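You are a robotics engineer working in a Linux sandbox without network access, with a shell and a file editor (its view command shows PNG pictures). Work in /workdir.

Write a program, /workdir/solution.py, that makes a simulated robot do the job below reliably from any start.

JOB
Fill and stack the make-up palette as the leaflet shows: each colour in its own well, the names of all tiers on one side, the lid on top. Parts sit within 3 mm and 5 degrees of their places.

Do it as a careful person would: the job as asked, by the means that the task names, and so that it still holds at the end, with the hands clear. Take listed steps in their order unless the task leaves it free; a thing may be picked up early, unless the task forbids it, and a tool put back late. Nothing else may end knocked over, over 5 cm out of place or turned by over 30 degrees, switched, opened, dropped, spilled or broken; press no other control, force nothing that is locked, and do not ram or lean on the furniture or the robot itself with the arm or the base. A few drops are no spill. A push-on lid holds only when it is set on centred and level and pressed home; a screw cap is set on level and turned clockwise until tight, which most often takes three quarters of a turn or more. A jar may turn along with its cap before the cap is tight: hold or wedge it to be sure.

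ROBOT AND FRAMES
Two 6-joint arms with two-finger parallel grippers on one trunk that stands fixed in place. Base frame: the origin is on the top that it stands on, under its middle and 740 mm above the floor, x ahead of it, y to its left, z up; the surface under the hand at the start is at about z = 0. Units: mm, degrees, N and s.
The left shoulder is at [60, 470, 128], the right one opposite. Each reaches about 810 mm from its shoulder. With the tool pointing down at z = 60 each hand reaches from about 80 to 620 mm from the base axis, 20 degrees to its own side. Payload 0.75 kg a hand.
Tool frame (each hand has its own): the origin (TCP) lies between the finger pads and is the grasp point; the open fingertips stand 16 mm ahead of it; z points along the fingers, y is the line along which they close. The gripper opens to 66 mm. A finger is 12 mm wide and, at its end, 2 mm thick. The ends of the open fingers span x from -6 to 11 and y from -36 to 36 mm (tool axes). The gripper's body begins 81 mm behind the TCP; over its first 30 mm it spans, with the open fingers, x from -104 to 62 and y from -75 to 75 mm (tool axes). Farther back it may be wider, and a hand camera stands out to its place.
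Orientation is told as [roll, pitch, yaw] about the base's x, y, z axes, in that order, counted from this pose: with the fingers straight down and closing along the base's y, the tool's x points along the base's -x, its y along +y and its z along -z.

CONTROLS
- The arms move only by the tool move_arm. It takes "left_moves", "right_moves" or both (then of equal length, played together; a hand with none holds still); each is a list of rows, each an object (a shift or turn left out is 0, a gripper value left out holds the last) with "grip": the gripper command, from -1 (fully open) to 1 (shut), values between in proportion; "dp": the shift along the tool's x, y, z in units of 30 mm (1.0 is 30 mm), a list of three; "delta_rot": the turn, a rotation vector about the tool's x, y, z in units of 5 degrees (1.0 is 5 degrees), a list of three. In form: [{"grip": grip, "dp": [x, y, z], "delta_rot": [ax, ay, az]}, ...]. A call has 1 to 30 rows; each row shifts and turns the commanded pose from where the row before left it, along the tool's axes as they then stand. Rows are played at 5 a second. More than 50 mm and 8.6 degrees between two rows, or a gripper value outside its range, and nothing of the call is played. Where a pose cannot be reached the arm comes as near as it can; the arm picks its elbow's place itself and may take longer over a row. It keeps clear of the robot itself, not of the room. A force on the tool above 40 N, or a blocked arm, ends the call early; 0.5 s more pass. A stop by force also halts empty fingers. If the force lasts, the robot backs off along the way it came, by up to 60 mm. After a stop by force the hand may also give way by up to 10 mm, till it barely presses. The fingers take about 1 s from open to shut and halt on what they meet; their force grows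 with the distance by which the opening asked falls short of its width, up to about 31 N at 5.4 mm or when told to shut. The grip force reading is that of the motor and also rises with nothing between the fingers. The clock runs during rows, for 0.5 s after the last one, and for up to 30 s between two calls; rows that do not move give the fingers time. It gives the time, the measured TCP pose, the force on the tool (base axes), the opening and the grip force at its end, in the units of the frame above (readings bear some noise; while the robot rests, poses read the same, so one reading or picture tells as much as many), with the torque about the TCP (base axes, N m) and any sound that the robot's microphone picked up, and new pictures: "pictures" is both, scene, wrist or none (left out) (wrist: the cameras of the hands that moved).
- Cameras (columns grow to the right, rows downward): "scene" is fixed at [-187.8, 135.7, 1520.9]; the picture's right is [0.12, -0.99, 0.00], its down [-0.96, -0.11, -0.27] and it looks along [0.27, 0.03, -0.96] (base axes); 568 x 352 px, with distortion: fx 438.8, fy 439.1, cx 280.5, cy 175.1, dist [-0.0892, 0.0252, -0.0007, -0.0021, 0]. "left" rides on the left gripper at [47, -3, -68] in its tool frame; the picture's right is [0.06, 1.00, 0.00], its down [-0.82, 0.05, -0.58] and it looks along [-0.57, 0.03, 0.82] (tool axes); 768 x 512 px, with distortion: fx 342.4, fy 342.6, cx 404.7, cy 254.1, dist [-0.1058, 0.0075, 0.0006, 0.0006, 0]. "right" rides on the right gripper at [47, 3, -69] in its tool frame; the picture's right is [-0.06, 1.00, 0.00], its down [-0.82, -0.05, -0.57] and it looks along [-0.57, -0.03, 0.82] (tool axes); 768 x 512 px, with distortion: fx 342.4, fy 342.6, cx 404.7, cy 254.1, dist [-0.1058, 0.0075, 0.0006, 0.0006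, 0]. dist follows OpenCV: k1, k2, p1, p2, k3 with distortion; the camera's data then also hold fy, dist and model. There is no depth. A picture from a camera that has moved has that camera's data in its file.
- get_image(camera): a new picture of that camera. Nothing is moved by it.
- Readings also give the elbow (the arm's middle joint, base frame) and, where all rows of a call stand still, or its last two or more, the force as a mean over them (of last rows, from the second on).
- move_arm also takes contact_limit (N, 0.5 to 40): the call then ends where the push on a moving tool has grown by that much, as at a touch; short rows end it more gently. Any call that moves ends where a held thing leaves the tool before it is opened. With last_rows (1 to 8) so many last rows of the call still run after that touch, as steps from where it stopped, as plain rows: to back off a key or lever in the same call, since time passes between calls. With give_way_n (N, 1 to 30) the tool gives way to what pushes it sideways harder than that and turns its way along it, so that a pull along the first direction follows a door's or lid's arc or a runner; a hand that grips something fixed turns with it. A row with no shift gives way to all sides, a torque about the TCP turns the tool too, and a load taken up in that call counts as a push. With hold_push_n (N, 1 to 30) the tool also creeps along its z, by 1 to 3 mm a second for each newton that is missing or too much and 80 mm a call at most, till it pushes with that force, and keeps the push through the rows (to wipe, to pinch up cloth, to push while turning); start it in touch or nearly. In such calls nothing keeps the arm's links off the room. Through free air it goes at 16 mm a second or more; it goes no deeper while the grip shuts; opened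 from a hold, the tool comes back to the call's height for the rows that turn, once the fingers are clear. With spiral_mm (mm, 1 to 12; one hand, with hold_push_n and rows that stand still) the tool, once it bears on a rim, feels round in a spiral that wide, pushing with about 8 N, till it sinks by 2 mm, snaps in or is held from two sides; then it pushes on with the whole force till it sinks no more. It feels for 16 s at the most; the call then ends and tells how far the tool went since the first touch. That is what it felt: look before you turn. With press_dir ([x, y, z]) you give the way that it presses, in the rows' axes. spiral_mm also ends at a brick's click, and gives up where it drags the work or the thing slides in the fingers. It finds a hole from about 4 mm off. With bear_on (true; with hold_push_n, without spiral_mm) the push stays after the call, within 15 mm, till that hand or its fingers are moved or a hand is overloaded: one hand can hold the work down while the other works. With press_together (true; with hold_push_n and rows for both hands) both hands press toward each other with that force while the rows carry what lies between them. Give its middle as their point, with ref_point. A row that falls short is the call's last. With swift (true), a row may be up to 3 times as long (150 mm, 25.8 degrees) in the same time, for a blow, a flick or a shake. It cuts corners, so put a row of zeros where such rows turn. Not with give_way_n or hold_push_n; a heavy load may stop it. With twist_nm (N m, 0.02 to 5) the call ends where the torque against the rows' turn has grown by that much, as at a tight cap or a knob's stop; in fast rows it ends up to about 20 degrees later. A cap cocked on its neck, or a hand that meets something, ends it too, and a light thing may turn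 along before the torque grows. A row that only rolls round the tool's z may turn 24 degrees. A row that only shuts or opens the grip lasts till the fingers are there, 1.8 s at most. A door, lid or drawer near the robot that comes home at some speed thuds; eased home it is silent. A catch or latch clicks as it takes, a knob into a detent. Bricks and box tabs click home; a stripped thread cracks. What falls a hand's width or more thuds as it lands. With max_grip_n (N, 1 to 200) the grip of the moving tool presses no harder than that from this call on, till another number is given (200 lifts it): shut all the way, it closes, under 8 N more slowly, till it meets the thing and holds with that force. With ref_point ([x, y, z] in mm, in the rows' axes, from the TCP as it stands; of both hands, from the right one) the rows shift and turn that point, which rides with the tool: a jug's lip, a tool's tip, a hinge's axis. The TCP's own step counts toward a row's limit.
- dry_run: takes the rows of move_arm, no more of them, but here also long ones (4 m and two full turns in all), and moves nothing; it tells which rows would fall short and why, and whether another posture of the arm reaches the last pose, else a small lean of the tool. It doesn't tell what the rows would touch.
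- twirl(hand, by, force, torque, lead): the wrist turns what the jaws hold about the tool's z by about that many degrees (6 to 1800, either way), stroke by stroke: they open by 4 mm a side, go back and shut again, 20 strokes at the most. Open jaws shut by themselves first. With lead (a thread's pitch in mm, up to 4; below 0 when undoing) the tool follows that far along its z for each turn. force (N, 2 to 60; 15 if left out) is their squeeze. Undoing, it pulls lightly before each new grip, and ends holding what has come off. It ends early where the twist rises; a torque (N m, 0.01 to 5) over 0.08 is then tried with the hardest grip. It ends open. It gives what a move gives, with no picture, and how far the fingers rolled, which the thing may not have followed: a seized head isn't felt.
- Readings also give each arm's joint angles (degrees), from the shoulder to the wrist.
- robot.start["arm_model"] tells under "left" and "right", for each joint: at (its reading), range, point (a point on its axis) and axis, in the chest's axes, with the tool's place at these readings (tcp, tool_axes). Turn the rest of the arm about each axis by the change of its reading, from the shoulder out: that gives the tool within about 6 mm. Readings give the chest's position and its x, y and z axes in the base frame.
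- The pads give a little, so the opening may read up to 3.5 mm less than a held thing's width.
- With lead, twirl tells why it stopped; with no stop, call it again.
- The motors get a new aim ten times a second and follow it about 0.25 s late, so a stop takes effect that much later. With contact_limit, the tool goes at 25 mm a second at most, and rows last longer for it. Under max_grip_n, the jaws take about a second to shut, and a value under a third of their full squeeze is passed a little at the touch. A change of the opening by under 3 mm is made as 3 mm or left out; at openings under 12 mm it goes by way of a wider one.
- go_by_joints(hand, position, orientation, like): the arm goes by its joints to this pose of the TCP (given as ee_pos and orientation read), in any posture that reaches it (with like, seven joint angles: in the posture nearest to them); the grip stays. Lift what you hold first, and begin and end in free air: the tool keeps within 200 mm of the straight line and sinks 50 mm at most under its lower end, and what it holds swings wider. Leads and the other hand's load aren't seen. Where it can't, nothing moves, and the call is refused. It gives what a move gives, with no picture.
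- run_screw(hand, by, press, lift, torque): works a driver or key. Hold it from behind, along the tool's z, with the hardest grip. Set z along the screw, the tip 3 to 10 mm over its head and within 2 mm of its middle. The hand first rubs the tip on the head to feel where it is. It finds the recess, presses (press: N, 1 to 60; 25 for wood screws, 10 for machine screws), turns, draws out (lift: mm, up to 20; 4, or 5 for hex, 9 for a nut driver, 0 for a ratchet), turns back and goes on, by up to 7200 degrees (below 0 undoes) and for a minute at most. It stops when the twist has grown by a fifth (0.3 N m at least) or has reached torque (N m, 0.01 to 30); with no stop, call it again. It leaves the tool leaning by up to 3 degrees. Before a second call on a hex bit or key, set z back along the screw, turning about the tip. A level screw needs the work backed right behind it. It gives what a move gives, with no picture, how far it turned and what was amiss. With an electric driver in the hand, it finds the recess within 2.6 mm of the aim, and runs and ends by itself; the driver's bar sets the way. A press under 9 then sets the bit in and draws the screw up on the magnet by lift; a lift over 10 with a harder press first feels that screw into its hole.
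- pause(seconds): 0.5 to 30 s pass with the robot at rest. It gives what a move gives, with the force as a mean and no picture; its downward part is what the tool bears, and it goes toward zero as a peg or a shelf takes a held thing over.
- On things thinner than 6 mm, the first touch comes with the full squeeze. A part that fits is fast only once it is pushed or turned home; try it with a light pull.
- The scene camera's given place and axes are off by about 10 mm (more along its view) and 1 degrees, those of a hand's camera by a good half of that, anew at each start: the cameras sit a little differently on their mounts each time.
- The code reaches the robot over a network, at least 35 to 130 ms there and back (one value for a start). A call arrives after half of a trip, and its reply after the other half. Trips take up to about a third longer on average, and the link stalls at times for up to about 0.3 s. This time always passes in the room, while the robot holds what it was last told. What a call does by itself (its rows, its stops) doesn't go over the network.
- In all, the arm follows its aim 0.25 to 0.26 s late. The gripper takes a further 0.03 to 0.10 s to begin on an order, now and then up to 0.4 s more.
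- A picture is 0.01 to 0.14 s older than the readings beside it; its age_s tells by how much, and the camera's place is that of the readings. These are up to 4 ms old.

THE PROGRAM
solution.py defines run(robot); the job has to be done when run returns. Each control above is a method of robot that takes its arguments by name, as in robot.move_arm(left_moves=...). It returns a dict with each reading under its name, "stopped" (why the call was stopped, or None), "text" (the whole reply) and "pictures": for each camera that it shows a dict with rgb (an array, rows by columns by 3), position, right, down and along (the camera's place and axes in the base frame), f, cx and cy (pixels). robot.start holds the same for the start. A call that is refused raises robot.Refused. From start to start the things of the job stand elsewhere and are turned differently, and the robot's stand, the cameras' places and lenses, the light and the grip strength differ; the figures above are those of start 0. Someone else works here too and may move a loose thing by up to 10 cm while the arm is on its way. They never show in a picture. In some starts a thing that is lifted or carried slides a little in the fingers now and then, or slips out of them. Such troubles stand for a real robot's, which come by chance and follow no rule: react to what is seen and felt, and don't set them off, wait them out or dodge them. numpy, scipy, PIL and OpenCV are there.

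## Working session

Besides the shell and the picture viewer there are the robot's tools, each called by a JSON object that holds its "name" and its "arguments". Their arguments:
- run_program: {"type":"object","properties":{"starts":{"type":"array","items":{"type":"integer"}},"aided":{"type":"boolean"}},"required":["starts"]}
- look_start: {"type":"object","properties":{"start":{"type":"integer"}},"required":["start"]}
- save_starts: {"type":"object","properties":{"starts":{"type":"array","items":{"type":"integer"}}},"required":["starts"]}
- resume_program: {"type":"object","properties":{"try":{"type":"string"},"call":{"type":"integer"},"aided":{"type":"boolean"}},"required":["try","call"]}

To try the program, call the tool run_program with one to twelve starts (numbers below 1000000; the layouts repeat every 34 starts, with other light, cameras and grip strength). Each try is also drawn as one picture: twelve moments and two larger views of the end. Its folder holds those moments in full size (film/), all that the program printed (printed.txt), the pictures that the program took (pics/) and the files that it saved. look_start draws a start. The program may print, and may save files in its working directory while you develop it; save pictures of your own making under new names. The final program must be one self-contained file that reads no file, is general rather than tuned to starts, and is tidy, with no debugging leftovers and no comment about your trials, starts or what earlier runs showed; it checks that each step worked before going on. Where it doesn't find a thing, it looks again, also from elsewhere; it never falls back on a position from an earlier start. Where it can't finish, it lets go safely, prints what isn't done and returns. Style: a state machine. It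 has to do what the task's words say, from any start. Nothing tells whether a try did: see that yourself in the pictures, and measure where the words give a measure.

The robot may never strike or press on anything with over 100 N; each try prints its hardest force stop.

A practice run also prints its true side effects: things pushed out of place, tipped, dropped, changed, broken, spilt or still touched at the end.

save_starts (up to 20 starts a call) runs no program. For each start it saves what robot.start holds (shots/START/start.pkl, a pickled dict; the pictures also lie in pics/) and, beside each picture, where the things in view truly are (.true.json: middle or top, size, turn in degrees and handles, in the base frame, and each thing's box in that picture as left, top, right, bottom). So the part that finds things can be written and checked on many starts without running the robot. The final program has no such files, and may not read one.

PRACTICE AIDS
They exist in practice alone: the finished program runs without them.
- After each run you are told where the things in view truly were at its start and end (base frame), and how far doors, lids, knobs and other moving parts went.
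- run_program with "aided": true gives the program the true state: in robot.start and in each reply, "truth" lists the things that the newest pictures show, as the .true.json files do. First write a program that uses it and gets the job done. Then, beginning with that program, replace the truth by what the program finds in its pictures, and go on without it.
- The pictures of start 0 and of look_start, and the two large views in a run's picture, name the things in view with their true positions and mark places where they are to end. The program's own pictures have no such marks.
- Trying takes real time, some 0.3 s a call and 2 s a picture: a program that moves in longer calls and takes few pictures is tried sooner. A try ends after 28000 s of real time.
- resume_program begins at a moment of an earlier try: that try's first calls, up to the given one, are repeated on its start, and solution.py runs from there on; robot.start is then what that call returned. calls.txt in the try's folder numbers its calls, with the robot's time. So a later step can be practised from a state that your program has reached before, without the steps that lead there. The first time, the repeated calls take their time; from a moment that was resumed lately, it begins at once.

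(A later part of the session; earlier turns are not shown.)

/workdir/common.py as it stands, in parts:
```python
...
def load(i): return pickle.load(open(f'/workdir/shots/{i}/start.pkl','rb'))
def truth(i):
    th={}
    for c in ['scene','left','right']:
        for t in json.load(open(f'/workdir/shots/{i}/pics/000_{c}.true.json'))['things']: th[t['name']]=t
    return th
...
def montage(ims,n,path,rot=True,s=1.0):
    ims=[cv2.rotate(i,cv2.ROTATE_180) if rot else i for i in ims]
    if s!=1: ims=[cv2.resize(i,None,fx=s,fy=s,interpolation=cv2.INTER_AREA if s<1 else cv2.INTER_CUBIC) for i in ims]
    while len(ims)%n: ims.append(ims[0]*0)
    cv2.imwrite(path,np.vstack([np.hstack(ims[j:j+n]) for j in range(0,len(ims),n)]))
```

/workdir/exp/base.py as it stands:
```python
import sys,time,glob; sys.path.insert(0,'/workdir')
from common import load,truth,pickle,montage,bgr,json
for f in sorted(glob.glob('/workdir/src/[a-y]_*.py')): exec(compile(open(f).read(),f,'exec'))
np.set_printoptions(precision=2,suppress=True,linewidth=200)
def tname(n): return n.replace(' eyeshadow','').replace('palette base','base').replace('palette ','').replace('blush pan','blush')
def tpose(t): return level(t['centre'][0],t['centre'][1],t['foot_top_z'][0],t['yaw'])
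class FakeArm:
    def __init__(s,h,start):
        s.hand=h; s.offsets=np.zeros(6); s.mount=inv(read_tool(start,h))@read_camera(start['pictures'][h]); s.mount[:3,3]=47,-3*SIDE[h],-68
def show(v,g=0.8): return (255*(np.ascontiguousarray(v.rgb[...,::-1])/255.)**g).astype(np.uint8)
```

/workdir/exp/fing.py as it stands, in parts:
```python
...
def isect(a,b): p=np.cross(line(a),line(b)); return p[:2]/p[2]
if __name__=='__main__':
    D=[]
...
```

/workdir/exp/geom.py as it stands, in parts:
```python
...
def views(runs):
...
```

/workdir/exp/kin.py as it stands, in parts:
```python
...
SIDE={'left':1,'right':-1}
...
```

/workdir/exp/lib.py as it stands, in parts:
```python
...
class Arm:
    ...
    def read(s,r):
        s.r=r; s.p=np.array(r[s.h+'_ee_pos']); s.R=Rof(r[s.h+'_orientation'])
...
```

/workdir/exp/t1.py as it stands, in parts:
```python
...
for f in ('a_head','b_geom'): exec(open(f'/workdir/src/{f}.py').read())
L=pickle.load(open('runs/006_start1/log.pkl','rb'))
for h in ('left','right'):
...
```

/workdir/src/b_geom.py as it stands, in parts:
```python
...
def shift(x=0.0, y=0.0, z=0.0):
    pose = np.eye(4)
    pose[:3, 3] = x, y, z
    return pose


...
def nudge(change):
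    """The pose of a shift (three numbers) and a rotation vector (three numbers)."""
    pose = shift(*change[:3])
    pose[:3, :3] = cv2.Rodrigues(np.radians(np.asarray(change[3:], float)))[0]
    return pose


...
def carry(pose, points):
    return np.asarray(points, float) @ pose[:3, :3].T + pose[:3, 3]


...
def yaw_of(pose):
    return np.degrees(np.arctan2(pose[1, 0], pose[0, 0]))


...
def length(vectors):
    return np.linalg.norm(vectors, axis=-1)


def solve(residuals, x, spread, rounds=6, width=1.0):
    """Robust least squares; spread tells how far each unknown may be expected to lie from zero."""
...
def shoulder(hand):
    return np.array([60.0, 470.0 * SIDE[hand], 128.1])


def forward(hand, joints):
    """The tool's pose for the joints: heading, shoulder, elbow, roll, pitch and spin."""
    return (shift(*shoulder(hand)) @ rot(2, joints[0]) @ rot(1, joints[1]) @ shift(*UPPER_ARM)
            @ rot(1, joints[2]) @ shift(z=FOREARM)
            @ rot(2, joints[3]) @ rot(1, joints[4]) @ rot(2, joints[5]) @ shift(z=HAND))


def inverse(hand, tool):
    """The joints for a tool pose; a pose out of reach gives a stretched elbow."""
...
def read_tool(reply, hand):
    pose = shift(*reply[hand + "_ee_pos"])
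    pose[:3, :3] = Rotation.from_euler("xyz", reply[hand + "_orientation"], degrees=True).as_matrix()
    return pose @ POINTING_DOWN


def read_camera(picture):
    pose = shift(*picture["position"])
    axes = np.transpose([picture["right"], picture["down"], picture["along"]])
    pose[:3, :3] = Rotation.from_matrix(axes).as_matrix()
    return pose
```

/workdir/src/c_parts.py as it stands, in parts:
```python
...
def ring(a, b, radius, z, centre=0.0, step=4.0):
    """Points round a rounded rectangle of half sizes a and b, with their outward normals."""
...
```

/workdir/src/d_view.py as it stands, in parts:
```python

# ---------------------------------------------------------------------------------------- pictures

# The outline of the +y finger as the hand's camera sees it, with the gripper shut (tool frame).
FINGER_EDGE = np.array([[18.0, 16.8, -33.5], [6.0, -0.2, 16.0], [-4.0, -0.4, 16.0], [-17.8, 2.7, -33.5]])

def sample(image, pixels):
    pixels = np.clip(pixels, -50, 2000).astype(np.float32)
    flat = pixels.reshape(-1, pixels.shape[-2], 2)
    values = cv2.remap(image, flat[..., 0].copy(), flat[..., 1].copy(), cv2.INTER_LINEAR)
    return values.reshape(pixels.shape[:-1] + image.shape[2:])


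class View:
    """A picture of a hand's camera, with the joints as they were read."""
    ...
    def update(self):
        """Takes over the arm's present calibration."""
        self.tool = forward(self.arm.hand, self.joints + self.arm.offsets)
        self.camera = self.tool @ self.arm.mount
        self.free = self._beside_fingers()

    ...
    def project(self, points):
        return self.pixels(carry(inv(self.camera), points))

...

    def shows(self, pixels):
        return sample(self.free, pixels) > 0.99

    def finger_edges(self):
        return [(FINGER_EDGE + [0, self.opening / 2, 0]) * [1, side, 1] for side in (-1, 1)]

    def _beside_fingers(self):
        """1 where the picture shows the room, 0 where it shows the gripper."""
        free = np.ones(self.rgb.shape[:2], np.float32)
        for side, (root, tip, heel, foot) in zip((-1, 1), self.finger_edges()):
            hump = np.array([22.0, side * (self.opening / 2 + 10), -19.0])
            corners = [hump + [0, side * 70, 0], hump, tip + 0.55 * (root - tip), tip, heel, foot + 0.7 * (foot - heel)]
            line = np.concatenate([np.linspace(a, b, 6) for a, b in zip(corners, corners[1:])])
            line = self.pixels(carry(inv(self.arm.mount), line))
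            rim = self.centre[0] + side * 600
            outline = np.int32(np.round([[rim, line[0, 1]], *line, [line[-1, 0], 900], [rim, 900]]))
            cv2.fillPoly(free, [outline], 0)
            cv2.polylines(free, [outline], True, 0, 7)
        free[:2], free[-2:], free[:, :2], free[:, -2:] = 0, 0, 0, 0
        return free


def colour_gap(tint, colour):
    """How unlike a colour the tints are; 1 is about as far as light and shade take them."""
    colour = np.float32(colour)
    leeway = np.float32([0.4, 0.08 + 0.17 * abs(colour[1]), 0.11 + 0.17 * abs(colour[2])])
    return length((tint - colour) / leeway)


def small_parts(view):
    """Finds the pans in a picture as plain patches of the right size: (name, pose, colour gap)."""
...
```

View /workdir/v/a.png

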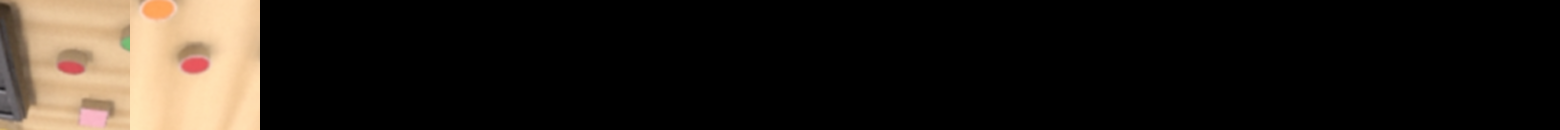

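View /workdir/v/b.png

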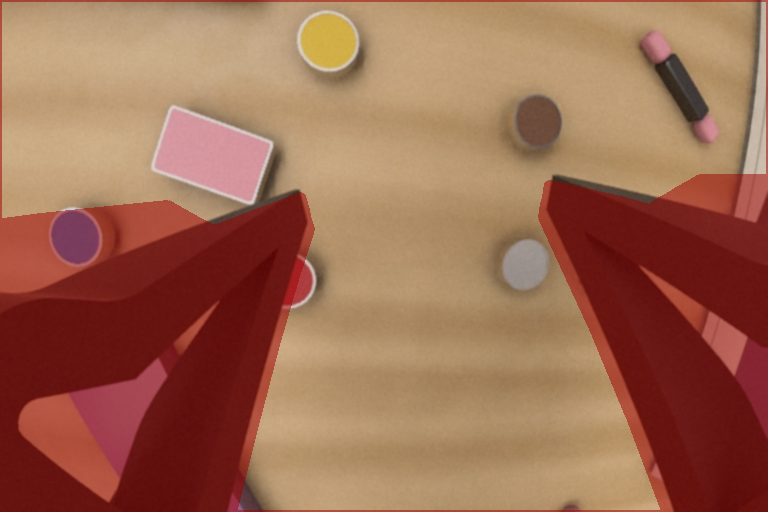

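```bash
cd /workdir; sed -i 's/hump = np.array(\[22.0, side \* (self.opening \/ 2 + 10), -19.0\])/hump = np.array([28.5, side * (self.opening \/ 2 + 14), -41.0])/; s/corners = \[hump + \[0, side \* 70, 0\], hump, tip + 0.55 \* (root - tip), tip, heel, foot + 0.7 \* (foot - heel)\]/corners = [hump + [0, side * 30, 0], hump, root, tip, heel, foot + 0.5 * (foot - heel)]/' src/d_view.py
cat > src/e_edges.py <<'E'

# ------------------------------------------------------------------------------------------- edges

def image_normals(view, points, tangents):
    pixels = view.project(points)
    along = view.project(points + 0.1 * tangents) - pixels
    return pixels, along[:, ::-1] * [-1, 1] / np.maximum(length(along), 1e-9)[:, None]


def edge_profiles(view, pixels, normals, reach):
    """The colour gradient across edges: offsets in pixels, gradients, and where they are in sight."""
    offsets = np.arange(-reach - 0.5, reach + 0.6, 0.5)
    line = pixels[:, None] + offsets[:, None] * normals[:, None]
    sideways = normals[:, None, ::-1] * [-1, 1]
    colours = sum(sample(view.rgb, line + k * sideways) for k in (-1.5, 0, 1.5)) / 3
    gradients = (colours[:, 2:] - colours[:, :-2]) / np.sqrt(colours.mean((1, 2), keepdims=True) + 20)
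    return offsets[1:-1], gradients, view.shows(line[:, 1:-1])


def peaks_of(offsets, strength):
    """Marks the local maxima of profiles and gives their places between the samples."""
    before, here, after = strength[:, :-2], strength[:, 1:-1], strength[:, 2:]
    places = offsets[1:-1] + 0.25 * (after - before) / np.maximum(2 * here - before - after, 1e-6)
    return np.where((here > before) & (here >= after), here, 0.0), places


def fit_fingers(view):
    """The camera's mount on the hand, from the outline of the open fingers, with the edges found."""
    points, tangents = [], []
    for side, edge in zip((-1, 1), view.finger_edges()):
        for a, b, share in zip(edge, edge[1:], (np.linspace(0.3, 0.93, 10), np.linspace(0.2, 0.8, 6),
                                                np.linspace(0.07, 0.9, 10))):
            points.append(a + share[:, None] * (b - a))
            tangents.append(np.tile(side * (b - a) / length(b - a), (len(share), 1)))
    points, tangents = np.vstack(points), np.vstack(tangents)
    _, normals = image_normals(view, carry(view.tool, points), tangents @ view.tool[:3, :3].T)
    bright = cv2.GaussianBlur(np.log(view.rgb.max(2) + 10), (0, 0), 1.5)
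    shifts = np.array(list(itertools.product(np.arange(-14, 14.1, 1.0), repeat=3)))
    pixels = view.pixels(carry(inv(view.arm.mount), points - shifts[:, None]))
    contrast = np.minimum(sample(bright, pixels + 3 * normals) - sample(bright, pixels - 3 * normals), 0.5)
    change = np.r_[shifts[contrast.sum(1).argmax()], 0, 0, 0]

    def outline(change):
        return view.pixels(carry(inv(shifted_mount(view.arm.mount, change)), points))

    for reach in (6, 3, 3):
        offsets, gradients, _ = edge_profiles(view, outline(change), normals, reach)
        strength, places = peaks_of(offsets, gradients.mean(2))
        good = strength.max(1) > 0.4
        edges = outline(change) + places[np.arange(len(points)), strength.argmax(1)][:, None] * normals
        change = solve(lambda x: ((outline(x) - edges) * normals).sum(1)[good] / 0.4, change, MOUNT_SPREAD, width=2)
    return change, points[good], edges[good], normals[good]


MOUNT_SPREAD = [5.0, 5.0, 5.0, 0.6, 0.6, 0.6]


def shifted_mount(mount, change):
    return shift(*change[:3]) @ mount @ nudge([0, 0, 0, *change[3:]])


def fit_face(view, shape, pose, moves, spread, reach=2.5):
    """Fits the border of a pan's coloured top. moves are the free ones of the six ways of nudge.

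    Gives the pose and the share of the whole border that was found where the pose has it."""
    a, b = np.array(shape.face) / 2
    points, outward = ring(a, b, b if shape is ROUND else 1.0, 0, step=2.0)
    top = pose @ shift(z=shape.size[2])
    x = np.zeros(len(moves) + 1)

    def moved(x):
        return top @ nudge(x[:-1] @ np.eye(6)[list(moves)])

    def border(x):
        return carry(moved(x), points + x[-1] * outward)

    scale = view.focal[0] / length(top[:3, 3] - view.camera[:3, 3])
    for window in (reach, reach / 2, 1.0):
        pixels, normals = image_normals(view, border(x), np.cross([0, 0, 1], outward) @ top[:3, :3].T)
        offsets, gradients, shown = edge_profiles(view, pixels, normals, np.ceil(window * scale + 1.5))
        strength, places = peaks_of(offsets, length(gradients))
        strength *= shown[:, 1:-1]
        clear = strength > np.maximum(0.22, 0.35 * strength.max(1, keepdims=True))
        good = clear.any(1) & view.shows(pixels)
        if good.sum() < 8:
            return pose, 0.0
        edges = pixels + places[np.arange(len(points)), clear.argmax(1)][:, None] * normals

        def misfit(x):
            return ((view.project(border(x)) - edges) * normals).sum(1)[good] / 0.5

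        x = solve(misfit, x, [*spread, 0.3], width=1.5)
    fit_face.grow = x[-1]
    return moved(x) @ shift(z=-shape.size[2]), (np.abs(misfit(x)) < 2).sum() / len(points)

E
cat > exp/t3.py <<'E'
from base import *
from scipy.optimize import least_squares
D=[]
for i in range(34):
    s=load(i)
    for h in ('left','right'):
        a=FakeArm(h,s); v=View(a,s); D.append((i,h,v,*fit_fingers(v)))
L=pickle.load(open('/workdir/runs/005_start0/log.pkl','rb'))
for k in (16,17,20,54,55,56,59):
    h=L[k]['hand']; v=View(FakeArm(h,L[0]),L[k]); D.append((0,h,v,*fit_fingers(v)))
for d in D:
    if d[0] in (0,1,4): print(d[0],d[1],d[2].opening,d[3],len(d[4]))
C=np.array([d[3] for d in D[:68]]); print(C.mean(0),C.std(0),abs(C).max(0),min(len(d[4]) for d in D))
# refit the finger model
keys=sorted({d[:2] for d in D}); F0=FINGER_EDGE.copy()
def coef(P,w):
    Q=P*[1,1,1]; s=np.sign(Q[:,1]); Q=np.c_[Q[:,0],abs(Q[:,1])-w/2,Q[:,2]]; W=np.zeros((len(P),4))
    for k in range(3):
        a,b=F0[k],F0[k+1]; t=(Q-a)@(b-a)/((b-a)@(b-a)); on=length(a+t[:,None]*(b-a)-Q)<1e-3; W[on,k]=1-t[on]; W[on,k+1]=t[on]
    return W,s
CO=[coef(d[4],d[2].opening) for d in D]
def model(m): return F0+np.array([[m[0],m[1],0],m[2:5],m[5:8],[m[8],m[9],0]])
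def res(x):
    r=[]
    for d,(W,s) in zip(D,CO):
        j=10+6*keys.index(d[:2]); P=W@model(x)+[0,d[2].opening/2,0]; P[:,1]*=s
        r.append(((d[2].pixels(carry(inv(shifted_mount(d[2].arm.mount,x[j:j+6])),P))-d[5])*d[6]).sum(1)/0.3)
    return np.concatenate(r)
x=np.r_[np.zeros(10),np.concatenate([[d[3] for d in D if d[:2]==k][0] for k in keys])]
x=solve(res,x,np.r_[[20]*10,np.tile([3.5,3.5,3.5,.5,.5,.5],len(keys))],rounds=5,width=2)
print(model(x)); C=x[10:].reshape(-1,6); print(C.mean(0),C.std(0),np.percentile(abs(res(x))*.3,[50,90,99]))
for k,c in zip(keys,C):
    if k[0] in (0,1,4): print(k,c)
E
cd exp; time python t3.py
```

```text
0 left 66.0 [-0.04  3.27 -5.01 -0.43 -0.21 -0.18] 52
0 right 66.0 [-1.2  -1.34 -3.42 -1.02 -0.13  0.27] 52
1 left 66.0 [-2.26  2.41 -7.85 -0.9   0.19 -0.13] 52
1 right 66.0 [-6.35  4.76 -0.64 -0.78 -0.15  0.43] 52
4 left 65.9 [-1.9   2.03 -2.02 -1.02  0.36 -0.4 ] 52
4 right 65.9 [-5.81 -5.58  2.77 -0.49 -0.2   0.07] 52
0 right 49.9 [-1.99 -1.4  -2.89 -0.71 -0.13  0.33] 52
0 right 33.0 [-2.44 -3.16 -2.73 -0.52  0.88  0.31] 49
0 right 66.0 [-1.23 -1.53 -3.45 -0.99 -0.02  0.28] 52
0 left 66.0 [ 0.03  3.12 -5.05 -0.47 -0.13 -0.17] 47
0 left 49.9 [-0.66  2.5  -4.6  -0.25  0.24 -0.19] 49
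0 left 33.0 [-1.46  1.33 -4.16  0.01  0.97 -0.36] 50
0 left 66.0 [ 0.07  3.   -5.05 -0.5  -0.07 -0.17] 48
[-1.7   0.48 -0.3  -0.72  0.11  0.  ] [3.96 3.19 5.66 0.4  0.46 0.37] [12.37  8.56 14.65  1.61  1.8   0.95] 38
[[ 17.61  22.33 -33.5 ]
 [  8.19   0.27  15.19]
 [ -1.77  -0.16  14.24]
 [-19.24   4.73 -33.5 ]]
[-0.    0.53 -2.91 -0.01  0.09 -0.01] [4.25 3.52 5.69 0.31 0.5  0.33] [0.08 0.21 0.42]
(0, 'left') [ 1.77  3.35 -7.72  0.18 -0.22 -0.13]
(0, 'right') [ 0.48 -1.44 -6.09 -0.33 -0.09  0.22]
(1, 'left') [ -0.78   2.36 -10.72  -0.12   0.24  -0.06]
(1, 'right') [-5.12  5.5  -3.38  0.18 -0.54  0.23]
(4, 'left') [-0.26  1.97 -4.74 -0.28  0.42 -0.33]
(4, 'right') [-4.43 -5.86  0.03  0.46 -0.1   0.06]
real	0m22.314s
user	0m21.916s
sys	0m1.388s
```

```bash
cd /workdir; python - <<'E'
s=open('src/d_view.py').read()
s=s.replace("[[18.0, 16.8, -33.5], [6.0, -0.2, 16.0], [-4.0, -0.4, 16.0], [-17.8, 2.7, -33.5]]","[[17.6, 22.3, -31.7], [8.2, 0.25, 17.0], [-1.8, -0.15, 16.05], [-19.25, 4.75, -31.7]]")
open('src/d_view.py','w').write(s)
s=open('src/e_edges.py').read()
s=s.replace("np.array(list(itertools.product(np.arange(-14, 14.1, 1.0), repeat=3)))","np.array(list(itertools.product(np.arange(-16, 16.1), np.arange(-14, 14.1), np.arange(-21, 21.1, 1.5))))")
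s=s.replace("MOUNT_SPREAD = [5.0, 5.0, 5.0, 0.6, 0.6, 0.6]","MOUNT_SPREAD = [5.0, 5.0, 6.0, 0.5, 0.5, 0.5]")
open('src/e_edges.py','w').write(s)
E
cat > exp/t4.py <<'E'
from base import *
def views_of(runs):
    V=[]; A={}
    for r in runs:
        L=pickle.load(open(f'/workdir/runs/{r}/log.pkl','rb'))
        for h in SIDE:
            if h not in A: A[h]=FakeArm(h,L[0]); A[h].nom=A[h].mount.copy(); A[h].fing=fit_fingers(View(A[h],L[0]))[0]; A[h].mount=shifted_mount(A[h].nom,A[h].fing)
        for l in L:
            if l.get('pictures') and 'hand' in l and l[l['hand']+'_width']>65:
                v=View(A[l['hand']],l); v.truth={tname(t['name']):tpose(t) for t in l['truth']}; V.append(v)
    return A,V
def sightings(V):
    S=[]
    for v in V:
        for n,p,g in small_parts(v):
            sh=PALETTE[n][0]; p,q=fit_face(v,sh,p,[0,1,5,3,4] if sh is BLUSH else [0,1,3,4],[3,3,5,3,3] if sh is BLUSH else [3,3,3,3])
            if q>0.75 and n in v.truth and length(v.truth[n][:2,3]-p[:2,3])<45: S.append((v,n,v.project(carry(p,[0,0,11])),fit_face.grow))
    return S
def bundle(A,S,fixed_mount=False,use_truth=False):
    names=sorted({s[1] for s in S}); V=list({id(s[0]):s[0] for s in S}.values()); vi=[V.index(s[0]) for s in S]; ni=[names.index(s[1]) for s in S]
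    P0=np.array([np.r_[[s[0].truth[n][:2,3] for s in S if s[1]==n][0],11] for n in names]); U=np.array([s[2] for s in S])
    def res(x):
        cal={h:(x[12*k:12*k+6],shifted_mount(A[h].nom,A[h].fing+x[12*k+6:12*k+12])) for k,h in enumerate(SIDE)}
        C=np.array([inv(forward(v.arm.hand,v.joints+cal[v.arm.hand][0])@cal[v.arm.hand][1]) for v in V])[vi]
        P=(P0+np.c_[x[24:].reshape(-1,2),np.zeros(len(P0))])[ni]
        return (V[0].pixels(np.einsum('nij,nj->ni',C[:,:3,:3],P)+C[:,:3,3])-U).ravel()/0.4
    sp=np.r_[np.tile([3]*6+([0.3,.3,.3,.3,.3,.2] if fixed_mount else [6,6,6,.5,.5,.3]),2),[0.3 if use_truth else 50]*(2*len(names))]
    x=np.zeros(len(sp))
    for w in (50,10,2): x=solve(res,x,sp,rounds=4,width=w)
    print('res',np.percentile(abs(res(x))*.4,[50,90,99]),len(S))
    for k,h in enumerate(SIDE):
        print(' ',h,x[12*k:12*k+6],'mount-fing',x[12*k+6:12*k+12]); A[h].offsets=x[12*k:12*k+6]; A[h].mount=shifted_mount(A[h].nom,A[h].fing+x[12*k+6:12*k+12])
    d=x[24:].reshape(-1,2); print('  pan-truth',d.mean(0),d.std(0))
if __name__=='__main__':
  for runs in (['004_start0','005_start0'],['006_start1'],['006_start4']):
    A,V=views_of(runs); S=sightings(V); print(runs,len(V),{n:round(float(np.median([s[3] for s in S if s[1]==n])),2) for n in sorted({s[1] for s in S})})
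    bundle(A,S); bundle(A,S,use_truth=True); bundle(A,S,fixed_mount=True)
E
cd exp; time python t4.py
```

```text
['004_start0', '005_start0'] 59 {'beige blush': 0.17, 'black pan': 0.1, 'blue pan': 0.19, 'brown pan': 0.37, 'cream pan': 0.29, 'green pan': -0.17, 'orange blush': -0.45, 'orange pan': -0.53, 'pink blush': 0.1, 'purple pan': 0.14, 'red pan': -0.15, 'silver pan': -0.17, 'yellow pan': -0.2}
res [0.28 0.78 1.19] 128
  left [-0.9  -0.13  0.04  0.88 -2.18 -1.1 ] mount-fing [ 0.53  0.3   0.22 -0.09 -0.2  -0.06]
  right [-0.8   0.08 -0.38 -1.09  2.24  1.85] mount-fing [-1.27  0.48  1.25  0.44  0.2   0.07]
  pan-truth [ 4.85 -3.44] [1.63 1.05]
res [0.67 2.24 6.27] 128
  left [-0.91 -0.54  0.55  0.96 -1.93 -1.27] mount-fing [ 0.95  1.    0.42 -0.03 -0.4  -0.12]
  right [-0.5   0.28 -0.76 -1.01  2.36  1.7 ] mount-fing [-1.95  0.92  0.93  0.59  0.15  0.06]
  pan-truth [ 0.65 -0.  ] [0.69 0.98]
res [0.27 0.77 1.25] 128
  left [-0.89 -0.12  0.06  0.88 -2.21 -1.01] mount-fing [ 0.47  0.18  0.09 -0.08 -0.14 -0.13]
  right [-0.75  0.38 -0.53 -1.14  2.31  1.9 ] mount-fing [-0.23  0.05  0.03  0.19  0.21  0.05]
  pan-truth [ 4.89 -3.41] [1.62 1.04]
['006_start1'] 92 {'beige blush': -0.32, 'black pan': 0.09, 'blue pan': 0.18, 'brown pan': 0.01, 'cream pan': -0.06, 'green pan': -0.11, 'orange blush': -0.33, 'orange pan': -0.44, 'pink blush': -0.34, 'purple pan': -0.4, 'red pan': -0.39, 'silver pan': 0.17, 'yellow pan': -0.23}
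res [0.27 0.82 2.11] 416
  left [-0.21  0.04 -0.18  1.49 -0.43  0.4 ] mount-fing [ 0.51  0.71  0.01 -0.1  -0.25 -0.06]
  right [ 0.63  0.15  0.25 -0.77 -2.7  -0.18] mount-fing [ 0.47 -0.18 -0.55 -0.03  0.13  0.03]
  pan-truth [3.57 2.15] [0.92 0.71]
res [0.42 1.33 2.68] 416
  left [-0.5   0.01 -0.13  1.43 -0.41  0.37] mount-fing [ 0.37  0.64  0.14 -0.1  -0.24 -0.06]
  right [ 0.77 -0.02  0.62 -0.64 -2.63 -0.04] mount-fing [-0.05  0.29 -1.64  0.15  0.05  0.01]
  pan-truth [1.17 0.75] [0.58 0.36]
res [0.28 0.83 2.12] 416
  left [-0.2   0.04 -0.18  1.49 -0.43  0.63] mount-fing [ 0.47  0.48 -0.   -0.09 -0.11 -0.24]
  right [ 0.64  0.13  0.26 -0.77 -2.7  -0.27] mount-fing [ 0.41 -0.11 -0.42 -0.03  0.08  0.1 ]
  pan-truth [3.57 2.16] [0.92 0.71]
['006_start4'] 92 {'beige blush': -0.34, 'black pan': -0.14, 'blue pan': 0.01, 'brown pan': 0.28, 'cream pan': -0.01, 'green pan': 0.05, 'orange blush': -0.36, 'orange pan': -0.27, 'pink blush': 0.47, 'purple pan': 0.14, 'red pan': -0.19, 'silver pan': 0.65, 'yellow pan': -0.16}
res [0.35 1.03 1.75] 479
  left [-0.56  0.15  0.09  1.75 -0.36 -1.08] mount-fing [ 0.78  0.21 -1.17 -0.06 -0.13 -0.05]
  right [ 1.54  0.35 -0.22 -3.68 -0.75 -4.52] mount-fing [ 0.55 -0.14 -0.64 -0.04  0.22 -0.  ]
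  pan-truth [0.27 0.49] [0.51 0.57]
res [0.35 1.03 1.72] 479
  left [-0.6   0.19  0.04  1.74 -0.34 -1.07] mount-fing [ 0.74  0.2  -1.19 -0.06 -0.12 -0.04]
  right [ 1.54  0.34 -0.19 -3.68 -0.72 -4.51] mount-fing [ 0.54 -0.07 -0.67 -0.04  0.21 -0.  ]
  pan-truth [0.09 0.19] [0.41 0.48]
res [0.35 1.03 1.76] 479
  left [-0.56  0.12  0.09  1.75 -0.35 -1.  ] mount-fing [ 0.71  0.15 -0.94 -0.06 -0.08 -0.11]
  right [ 1.54  0.34 -0.22 -3.68 -0.75 -4.59] mount-fing [ 0.51 -0.09 -0.53 -0.03  0.18  0.05]
  pan-truth [0.29 0.48] [0.51 0.57]
real	1m4.101s
user	1m8.488s
sys	0m2.606s
```

```bash
cd /workdir; cat > exp/t5.py <<'E'
from t4 import *
def torq(h,q):
    a,b,c=np.radians([q[1],q[1]+q[2],q[1]+q[2]+q[4]]); e=0.3*np.sin(a)+0.06*np.cos(a); w=0.3*np.sin(b); t=0.12*np.sin(c)
    return np.array([0,(1.5*e+w+t)/0.7,(w+t*0.8)/0.3,0,t/0.06,0])
def b2(A,S,base=0,tilt=0,grav=0,link=0,use_truth=True):
    names=sorted({s[1] for s in S}); V=list({id(s[0]):s[0] for s in S}.values()); vi=[V.index(s[0]) for s in S]; ni=[names.index(s[1]) for s in S]
    P0=np.array([np.r_[[s[0].truth[n][:2,3] for s in S if s[1]==n][0],11] for n in names]); U=np.array([s[2] for s in S]); TQ=[torq(v.arm.hand,v.joints) for v in V]
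    N=24
    def res(x):
        cal={h:(x[N*k:N*k+6],shifted_mount(A[h].nom,A[h].fing+x[N*k+6:N*k+12]),shift(*shoulder(h))@nudge(x[N*k+12:N*k+18])@shift(*-shoulder(h)),x[N*k+18:N*k+24]) for k,h in enumerate(SIDE)}
        C=np.array([inv(cal[v.arm.hand][2]@forward(v.arm.hand,v.joints+cal[v.arm.hand][0]+cal[v.arm.hand][3]*t)@cal[v.arm.hand][1]) for v,t in zip(V,TQ)])[vi]
        P=(P0+np.c_[x[2*N:].reshape(-1,2),np.zeros(len(P0))])[ni]
        return (V[0].pixels(np.einsum('nij,nj->ni',C[:,:3,:3],P)+C[:,:3,3])-U).ravel()/0.4
    sp=np.r_[np.tile([3]*6+[0.6,.6,.6,.3,.3,.2]+[5*base+1e-3]*3+[tilt+1e-3]*2+[1e-3]+[grav+1e-3]*6,2),[0.3 if use_truth else 50]*(2*len(names))]
    x=np.zeros(len(sp))
    for w in (50,10,2): x=solve(res,x,sp,rounds=3,width=w)
    print((base,tilt,grav),'rms',np.sqrt(np.mean((res(x)*.4)**2)).round(3),len(S))
    for k,h in enumerate(SIDE): print(' ',h[0],x[N*k:N*k+6],x[N*k+6:N*k+9],'base',x[N*k+12:N*k+17],'g',x[N*k+19:N*k+23])
for runs in (['004_start0','005_start0'],['006_start1'],['006_start4']):
    A,V=views_of(runs); S=sightings(V); print(runs)
    b2(A,S,1); b2(A,S,1,1); b2(A,S,1,1,1)
E
cd exp; time python t5.py
```

```text
['004_start0', '005_start0']
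(1, 0, 0) rms 0.474 128
  l [-0.36 -0.15  0.07  0.91 -2.19 -1.07] [ 0.49  0.38 -0.44] base [-7.13  0.01 -0.66  0.   -0.  ] g [0. 0. 0. 0.]
  r [-0.26  0.16 -0.22 -1.13  2.16  1.9 ] [-0.46  0.13  0.01] base [ 1.9   1.74 -0.44 -0.   -0.  ] g [ 0. -0.  0. -0.]
(1, 1, 0) rms 0.434 128
  l [-0.34 -0.03  0.05  0.91 -2.2  -1.06] [ 0.37  0.43 -0.33] base [-7.52 -0.14 -0.59 -0.01 -0.14] g [0. 0. 0. 0.]
  r [-0.3   1.23 -0.45 -1.15  2.25  1.89] [-0.78  0.17  0.01] base [-0.82  2.94 -1.36  0.25 -1.45] g [ 0. -0.  0. -0.]
(1, 1, 1) rms 0.419 128
  l [-0.34 -0.14  0.07  0.9  -2.18 -1.06] [ 0.34  0.42 -0.32] base [-7.39 -0.2  -0.87 -0.01 -0.13] g [ 0.08  0.01  0.   -0.02]
  r [-0.01  0.53  0.09 -1.27  3.63  2.19] [-0.45  0.16  0.05] base [-0.1   0.83 -3.76 -0.05 -1.06] g [ 0.6  -1.81  0.    0.  ]
['006_start1']
(1, 0, 0) rms 0.539 416
  l [-0.43  0.   -0.17  1.5  -0.37  0.5 ] [ 0.51  0.57 -0.24] base [-1.92 -1.29 -0.57  0.   -0.  ] g [0. 0. 0. 0.]
  r [ 0.25  0.22  0.31 -0.8  -2.74 -0.24] [ 0.38 -0.07 -0.37] base [-6.93  0.27  1.05 -0.   -0.  ] g [ 0. -0.  0. -0.]
(1, 1, 0) rms 0.44 416
  l [-0.43 -0.06 -0.17  1.48 -0.35  0.51] [ 0.52  0.53 -0.18] base [-2.04 -1.36 -0.7   0.08 -0.05] g [0. 0. 0. 0.]
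  r [ 0.2   0.22  0.3  -0.72 -2.71 -0.26] [ 0.33 -0.05 -0.46] base [-8.14  0.82 -0.24 -0.18 -0.47] g [ 0. -0.  0. -0.]
(1, 1, 1) rms 0.435 416
  l [-0.43 -0.11 -0.11  1.47 -0.35  0.51] [ 0.49  0.54 -0.12] base [-2.   -1.4  -0.62  0.1  -0.04] g [ 0.02 -0.05  0.    0.03]
  r [ 0.21 -0.04  0.52 -0.73 -2.68 -0.26] [ 0.39 -0.1  -0.68] base [-7.87  1.09 -0.84 -0.25 -0.42] g [ 0.1  -0.17  0.   -0.01]
['006_start4']
(1, 0, 0) rms 0.538 479
  l [-0.62  0.29  0.16  1.76 -0.41 -1.03] [ 0.75  0.23 -0.51] base [ 0.47 -0.82  1.78  0.   -0.  ] g [0. 0. 0. 0.]
  r [ 1.22  0.33 -0.14 -3.68 -0.7  -4.66] [ 0.55  0.03 -0.59] base [-2.53  1.96  0.06 -0.   -0.  ] g [-0. -0.  0. -0.]
(1, 1, 0) rms 0.491 479
  l [-0.56  0.32  0.11  1.71 -0.36 -0.98] [ 0.6   0.34 -0.74] base [-0.5  -1.1   0.11  0.08 -0.38] g [0. 0. 0. 0.]
  r [ 1.19  0.14 -0.13 -3.66 -0.69 -4.67] [ 0.52  0.01 -0.54] base [-2.94  2.2  -0.31 -0.19 -0.05] g [-0.  0.  0.  0.]
(1, 1, 1) rms 0.489 479
  l [-0.56  0.23  0.16  1.71 -0.35 -0.98] [ 0.57  0.33 -0.66] base [-0.44 -1.18  0.09  0.1  -0.36] g [ 0.05 -0.03  0.    0.02]
  r [ 1.19  0.43 -0.34 -3.66 -0.71 -4.67] [ 0.52  0.02 -0.49] base [-3.16  2.02  0.16 -0.1  -0.11] g [-0.12  0.16  0.   -0.01]
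real	1m4.422s
user	1m9.917s
sys	0m2.322s
```

```bash
cd /workdir; python - <<'E'
s=open('src/d_view.py').read()
s=s.replace("[[17.6, 22.3, -31.7], [8.2, 0.25, 17.0], [-1.8, -0.15, 16.05], [-19.25, 4.75, -31.7]]","[[18.1, 22.3, -32.1], [8.7, 0.25, 16.6], [-1.3, -0.15, 15.65], [-18.75, 4.75, -32.1]]")
s=s.replace("self.tool = forward(self.arm.hand, self.joints + self.arm.offsets)","self.tool = self.arm.true_pose(self.joints)")
open('src/d_view.py','w').write(s)
s=open('src/e_edges.py').read()
a=s.index("def fit_fingers"); b=s.index("def fit_face")
s=s[:a]+s[b:]
open('src/e_edges.py','w').write(s)
E
cat > src/f_calib.py <<'E'

# ------------------------------------------------------------------------------------- calibration

class Build:
    """How an arm truly stands: the errors of its joint readings, its camera's mount and its foot."""

    SPREAD = np.array([1.0, 0.5, 0.5, 2.5, 2.5, 2.5,  5.0, 5.0, 6.0, 0.5, 0.5, 0.5,  4.0, 4.0, 1.5, 0.4, 0.4])

    def __init__(self, hand, start):
        self.hand = hand
        self.drawn_mount = inv(read_tool(start, hand)) @ read_camera(start["pictures"][hand])
        self.drawn_mount[:3, 3] = 47.0, -3.0 * SIDE[hand], -68.0
        self.adopt(np.zeros(len(self.SPREAD)))

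    def adopt(self, errors):
        self.errors = np.array(errors)
        self.mount = self.mount_with(errors[6:12])
        self.foot = shift(*shoulder(self.hand)) @ nudge([*errors[12:], 0]) @ shift(*-shoulder(self.hand))

    def mount_with(self, change):
        return shift(*change[:3]) @ self.drawn_mount @ nudge([0, 0, 0, *change[3:]])

    def true_pose(self, joints):
        return self.foot @ forward(self.hand, joints + self.errors[:6])

    def joints_for(self, tool):
        return inverse(self.hand, inv(self.foot) @ tool) - self.errors[:6]


class FingerOutline:
    """The edges of the fingers in a picture; they tell how the camera sits on the hand."""

    def __init__(self, view):
        points, tangents = [], []
        for side, edge in zip((-1, 1), view.finger_edges()):
            shares = np.linspace(0.3, 0.93, 10), np.linspace(0.2, 0.8, 6), np.linspace(0.07, 0.9, 10)
            for a, b, share in zip(edge, edge[1:], shares):
                points.append(a + share[:, None] * (b - a))
                tangents.append(np.tile(side * (b - a) / length(b - a), (len(share), 1)))
        self.view, self.points = view, np.vstack(points)
        _, self.normals = image_normals(view, carry(view.tool, self.points), np.vstack(tangents) @ view.tool[:3, :3].T)
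        self.change = self._search()
        for reach in (6, 3, 3):
            pixels = self._pixels(self.change)
            offsets, gradients, _ = edge_profiles(view, pixels, self.normals, reach)
            strength, places = peaks_of(offsets, gradients.mean(2))
            self.found = strength.max(1) > 0.4
            self.edges = pixels + places[np.arange(len(pixels)), strength.argmax(1)][:, None] * self.normals
            self.change = solve(lambda x: self.misfit(x) / 0.4, self.change, Build.SPREAD[6:12], width=2)
        self.quality = np.exp(-self.misfit(self.change) ** 2).sum() / len(self.points)

    def _pixels(self, change):
        return self.view.pixels(carry(inv(self.view.arm.mount_with(change)), self.points))

    def _search(self):
        bright = cv2.GaussianBlur(np.log(self.view.rgb.max(2) + 10), (0, 0), 1.5)
        shifts = np.array(list(itertools.product(np.arange(-16, 16.1), np.arange(-14, 14.1), np.arange(-21, 21.1, 1.5))))
        pixels = self.view.pixels(carry(inv(self.view.arm.drawn_mount), self.points[::2] - shifts[:, None]))
        step = sample(bright, pixels + 3 * self.normals[::2]) - sample(bright, pixels - 3 * self.normals[::2])
        return np.r_[shifts[np.minimum(step, 0.5).sum(1).argmax()], 0, 0, 0]

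    def misfit(self, change):
        return ((self._pixels(change) - self.edges) * self.normals).sum(1)[self.found]


def pans_in(view):
    """The pans that lie on the table in a picture, each with its pose fitted to its edges."""
    pans = []
    for name, pose, _ in small_parts(view):
        shape = PALETTE[name][0]
        around = view.project(carry(pose, ring(shape.size[0] / 2 + 12, shape.size[1] / 2 + 12, 20, 0)[0]))
        if is_wood(sample(view.tint, around[view.shows(around)])).sum() >= 0.3 * len(around):
            pose, share = fit_face(view, shape, pose, (0, 1, 3, 4, 5), (3, 3, 3, 3, 5 if shape is BLUSH else 0.01))
            if share > 0.75:
                pans.append((name, pose))
    return pans


def calibrate(arms, fingers, views):
    """Fits both arms' errors so that all pictures agree on where the pans lie; gives the misfit in pixels."""
    sightings = [(k, name, carry(pose, [0, 0, ROUND.size[2]])) for k, view in enumerate(views) for name, pose in pans_in(view)]
    names = sorted({name for _, name, _ in sightings})
    places = []
    for name in names:
        points = np.array([point for _, other, point in sightings if other == name])
        places.append(points[np.minimum(length(points - points[:, None]), 40).sum(1).argmin()])
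    in_view = [k for k, _, _ in sightings]
    of_pan = [names.index(name) for _, name, _ in sightings]
    pixels = np.array([views[k].project(point) for k, _, point in sightings])
    size = len(Build.SPREAD)

    def misfit(x):
        for k, arm in enumerate(arms):
            arm.adopt(x[k * size:(k + 1) * size])
        cameras = inv(np.array([view.arm.true_pose(view.joints) @ view.arm.mount for view in views]))[in_view]
        points = (np.array(places) + x[2 * size:].reshape(-1, 2) @ np.eye(3)[:2])[of_pan]
        return views[0].pixels(np.einsum("nij,nj->ni", cameras[:, :3, :3], points) + cameras[:, :3, 3]) - pixels

    def residuals(x):
        pans = misfit(x).ravel() / 0.5
        return np.concatenate([pans, *(outline.misfit(arm.errors[6:12]) for arm, outline in zip(arms, fingers))])

    x = np.concatenate([arm.errors for arm in arms] + [np.zeros(2 * len(names))])
    for width in (40, 12, 4, 2):
        x = solve(residuals, x, np.r_[Build.SPREAD, Build.SPREAD, [100] * 2 * len(names)], rounds=3, width=width)
    errors = length(misfit(x))
    for view in views:
        view.update()
    return {arm.hand: errors[[views[k].arm is arm for k in in_view]] for arm in arms}

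E
cat >> src/d_view.py <<'E'

def is_wood(tint):
    return (np.abs(tint[..., 1] - 0.015) < 0.075) & (np.abs(tint[..., 2] - 0.01) < 0.13) & (np.abs(tint[..., 0] + 0.15) < 0.5)

E
python - <<'E'
s=open('/workdir/src/d_view.py').read()
s=s.replace("""    pixels = np.clip(pixels, -50, 2000).astype(np.float32)
    flat = pixels.reshape(-1, pixels.shape[-2], 2)
    values = cv2.remap(image, flat[..., 0].copy(), flat[..., 1].copy(), cv2.INTER_LINEAR)
    return values.reshape(pixels.shape[:-1] + image.shape[2:])""","""    \"\"\"An image's values at pixels of any array shape.\"\"\"
    count = pixels.size // 2
    flat = np.zeros((count // 256 + 1, 256, 2), np.float32)
    flat.reshape(-1, 2)[:count] = np.clip(pixels.reshape(-1, 2), -50, 2000)
    values = cv2.remap(image, flat, None, cv2.INTER_LINEAR).reshape((-1,) + image.shape[2:])
    return values[:count].reshape(pixels.shape[:-1] + image.shape[2:])""")
open('/workdir/src/d_view.py','w').write(s)
E
cat > exp/t6.py <<'E'
from base import *
def views_of(runs):
    V=[]; A={}; F={}
    for r in runs:
        L=pickle.load(open(f'/workdir/runs/{r}/log.pkl','rb'))
        for h in SIDE:
            if h not in A: A[h]=Build(h,L[0]); F[h]=FingerOutline(View(A[h],L[0])); e=A[h].errors; e[6:12]=F[h].change; A[h].adopt(e)
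        for l in L:
            if l.get('pictures') and 'hand' in l and l[l['hand']+'_width']>65:
                v=View(A[l['hand']],l); v.truth={tname(t['name']):tpose(t) for t in l['truth']}; V.append(v)
    e=calibrate(list(A.values()),list(F.values()),V)
    for h in A: print(h,F[h].quality,len(e[h]),np.percentile(e[h],[50,90,100]),A[h].errors)
    return V
if __name__=='__main__':
  for k,runs in enumerate((['004_start0','005_start0'],['006_start1'],['006_start4'])):
    t0=time.time(); V=views_of(runs); print(time.time()-t0)
    for v in V: v.rgb=v.rgb.astype(np.float16); v.tint=v.tint.astype(np.float16); v.free=None
    pickle.dump(V,open(f'/workdir/v/cal{k}.pkl','wb'))
E
cat >> exp/base.py <<'E'
def calviews(k):
    V=pickle.load(open(f'/workdir/v/cal{k}.pkl','rb'))
    for v in V: v.rgb=v.rgb.astype(np.float32); v.tint=v.tint.astype(np.float32); v.update()
    return V
E
sed -i 's/^def show/import __main__\nfor _n in ("View","Build"): setattr(__main__,_n,globals()[_n])\ndef show/' exp/base.py
cd exp; time python t6.py
```

```text
left 0.9817946104539472 112 [0.45 0.95 1.92] [-0.65 -0.09  0.04  0.89 -2.19 -1.17  2.12  3.86 -6.17  0.23 -0.5  -0.19 -1.44 -1.89 -0.42  0.04 -0.08]
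right 0.9733700942215896 12 [0.77 1.53 1.72] [-0.54  0.33 -0.29 -1.26  2.32  2.17  0.87 -1.86 -4.81 -0.23  0.15  0.25  1.19  2.16  0.41 -0.35 -0.48]
9.664792776107788
left 0.987981952960507 232 [0.39 0.93 2.23] [-0.11 -0.08 -0.16  1.48 -0.36  0.32 -0.39  2.96 -9.29 -0.11 -0.04 -0.03  0.32 -1.2  -0.71  0.1  -0.05]
right 0.9914343977506145 184 [0.42 0.79 1.79] [ 0.52  0.09  0.31 -0.72 -2.72 -0.25 -4.8   5.49 -2.12  0.25 -0.51  0.26 -0.51  1.06 -0.23 -0.29 -0.43]
16.39423108100891
left 0.9829120835136188 270 [0.48 1.06 3.43] [-0.5   0.25  0.14  1.71 -0.38 -1.12  0.34  2.38 -3.46 -0.36  0.21 -0.31  0.66 -1.7   0.43  0.12 -0.33]
right 0.9901427270965014 217 [0.44 1.07 2.31] [ 1.25  0.04 -0.11 -3.66 -0.7  -4.76 -3.98 -6.03  1.37  0.45  0.04  0.16 -0.84  1.67 -0.1  -0.27 -0.02]
22.325494050979614
real	0m50.968s
user	0m52.789s
sys	0m2.566s
```

```bash
cd /workdir; cat > src/g_slab.py <<'E'

# ------------------------------------------------------------------------------- tiers and the lid

class Map:
    """What several pictures show on a level plane, cell by cell."""

    CELL = 3.0

    def __init__(self, views, z, low=(-90.0, -640.0), high=(780.0, 780.0)):
        self.low = np.array(low)
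        xs, ys = (np.arange(a, b, self.CELL) for a, b in zip(low, high))
        points = np.stack(np.broadcast_arrays(xs[None], ys[:, None], z), -1)
        self.layers = []
        for view in views:
            slant = (view.camera[2, 3] - z) / length(points - view.camera[:3, 3])
            near = slant > 0.45
            pixels = view.project(points[near])
            shown = view.shows(pixels)
            near[near] = shown
            self.layers.append((near, slant[near] ** 2, sample(view.tint, pixels[shown])))
        self.shape = points.shape[:2]

    def votes(self, test):
        """From -1 where no picture passes the test to 1 where all do; 0 where none shows the cell."""
        votes, weights = np.zeros(self.shape, np.float32), np.full(self.shape, 0.02, np.float32)
        for cells, weight, tint in self.layers:
            votes[cells] += np.where(test(tint), weight, -weight)
            weights[cells] += weight
        return votes / weights

    def match(self, layers, reach, step):
        """The best (score, x, y, yaw) for pairs of votes and boxes (half length, half width, weight)."""
        u, v = np.meshgrid(*[np.arange(-reach // self.CELL, reach // self.CELL + 2)[1:-1] * self.CELL] * 2)
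        best = (-np.inf,)
        for yaw in np.arange(0, 180, step):
            along, across = np.abs(np.einsum("ij,jkl->ikl", rot(2, -yaw)[:2, :2], [u, v]))
            score = 0
            for votes, (inner, outer, weight) in layers:
                kernel = np.float32((along < outer[0]) & (across < outer[1]) & ~((along < inner[0]) & (across < inner[1])))
                score = score + cv2.filter2D(votes, -1, kernel * weight / kernel.sum(), borderType=cv2.BORDER_CONSTANT)
            _, top, _, cell = cv2.minMaxLoc(score)
            best = max(best, (top, *(self.low + self.CELL * np.array(cell)), yaw))
        return best


def find_slab(chart, name):
    """Where a tier or the lid fits the map best: (score, x, y, yaw)."""
    own = chart.votes(lambda tint: (colour_gap(tint, PALETTE[name][1]) < 1.3) & ~is_wood(tint))
    rim = (103, 30), (112, 39)
    return chart.match([(own, ((0, 0), (99, 26), 0.5)), (own, (*rim, -0.25)), (chart.votes(is_wood), (*rim, 0.25))], 120, 3.0)

E
sed -i 's/np.arange(-reach \/\/ self.CELL, reach \/\/ self.CELL + 2)\[1:-1\] \* self.CELL/np.arange(-reach, reach + 1, self.CELL)/' src/g_slab.py
cat > exp/t7.py <<'E'
from base import *
out={}
for k in range(3):
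    V=calviews(k); t0=time.time(); M=Map(V[::3] if k else V[10:],20); print(time.time()-t0); tr={}
    for v in V: tr.update(v.truth)
    for n in ('base','pink tier','teal tier','white tier','lid'):
        b=find_slab(M,n); out[k,n]=b; print(k,n,np.round(b,2),*( [tr[n][:2,3],round(yaw_of(tr[n]))] if n in tr else []))
    print(time.time()-t0)
    if k==1:
        ims=[M.votes(lambda t:(colour_gap(t,PALETTE[n][1])<1.3)&~is_wood(t)) for n in ('base','pink tier','teal tier','white tier','lid')]+[M.votes(is_wood)]
        montage([np.uint8(127+127*i).T[::-1,::-1].copy() for i in ims],3,'/workdir/v/a.png',rot=False)
pickle.dump(out,open('/workdir/v/slabs.pkl','wb'))
E
cd exp; time python t7.py
```

```text
0.3694026470184326
0 base [  0.76 330.   149.    90.  ] [325. 150.] -90
0 pink tier [  0.57  93.   260.    84.  ] [ 87. 263.] 86
0 teal tier [  0.86 465.   581.     9.  ] [459. 585.] -172
0 white tier [  0.58 288.   -73.   129.  ]
0 lid [   0.71  357.   -262.     75.  ]
5.518090724945068
0.27281689643859863
1 base [  0.65 300.   161.    96.  ] [296. 161.] -83
1 pink tier [  0.78 210.   389.    90.  ] [208. 392.] -91
1 teal tier [  0.84 324.   383.   102.  ] [323. 382.] -79
1 white tier [  0.89 150.    26.    84.  ]
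1 lid [  0.22 456.   686.    75.  ]
5.646200895309448
0.2480309009552002
2 base [  0.32 156.   125.   177.  ] [151. 126.] -3
2 pink tier [  0.77 276.   323.    93.  ] [276. 325.] -89
2 teal tier [  0.91 423.   485.   171.  ] [423. 487.] 171
2 white tier [   0.83   90.   -160.    108.  ]
2 lid [   0.44  315.   -190.    117.  ]
5.695415258407593
real	0m20.897s
user	0m19.326s
sys	0m2.365s
```

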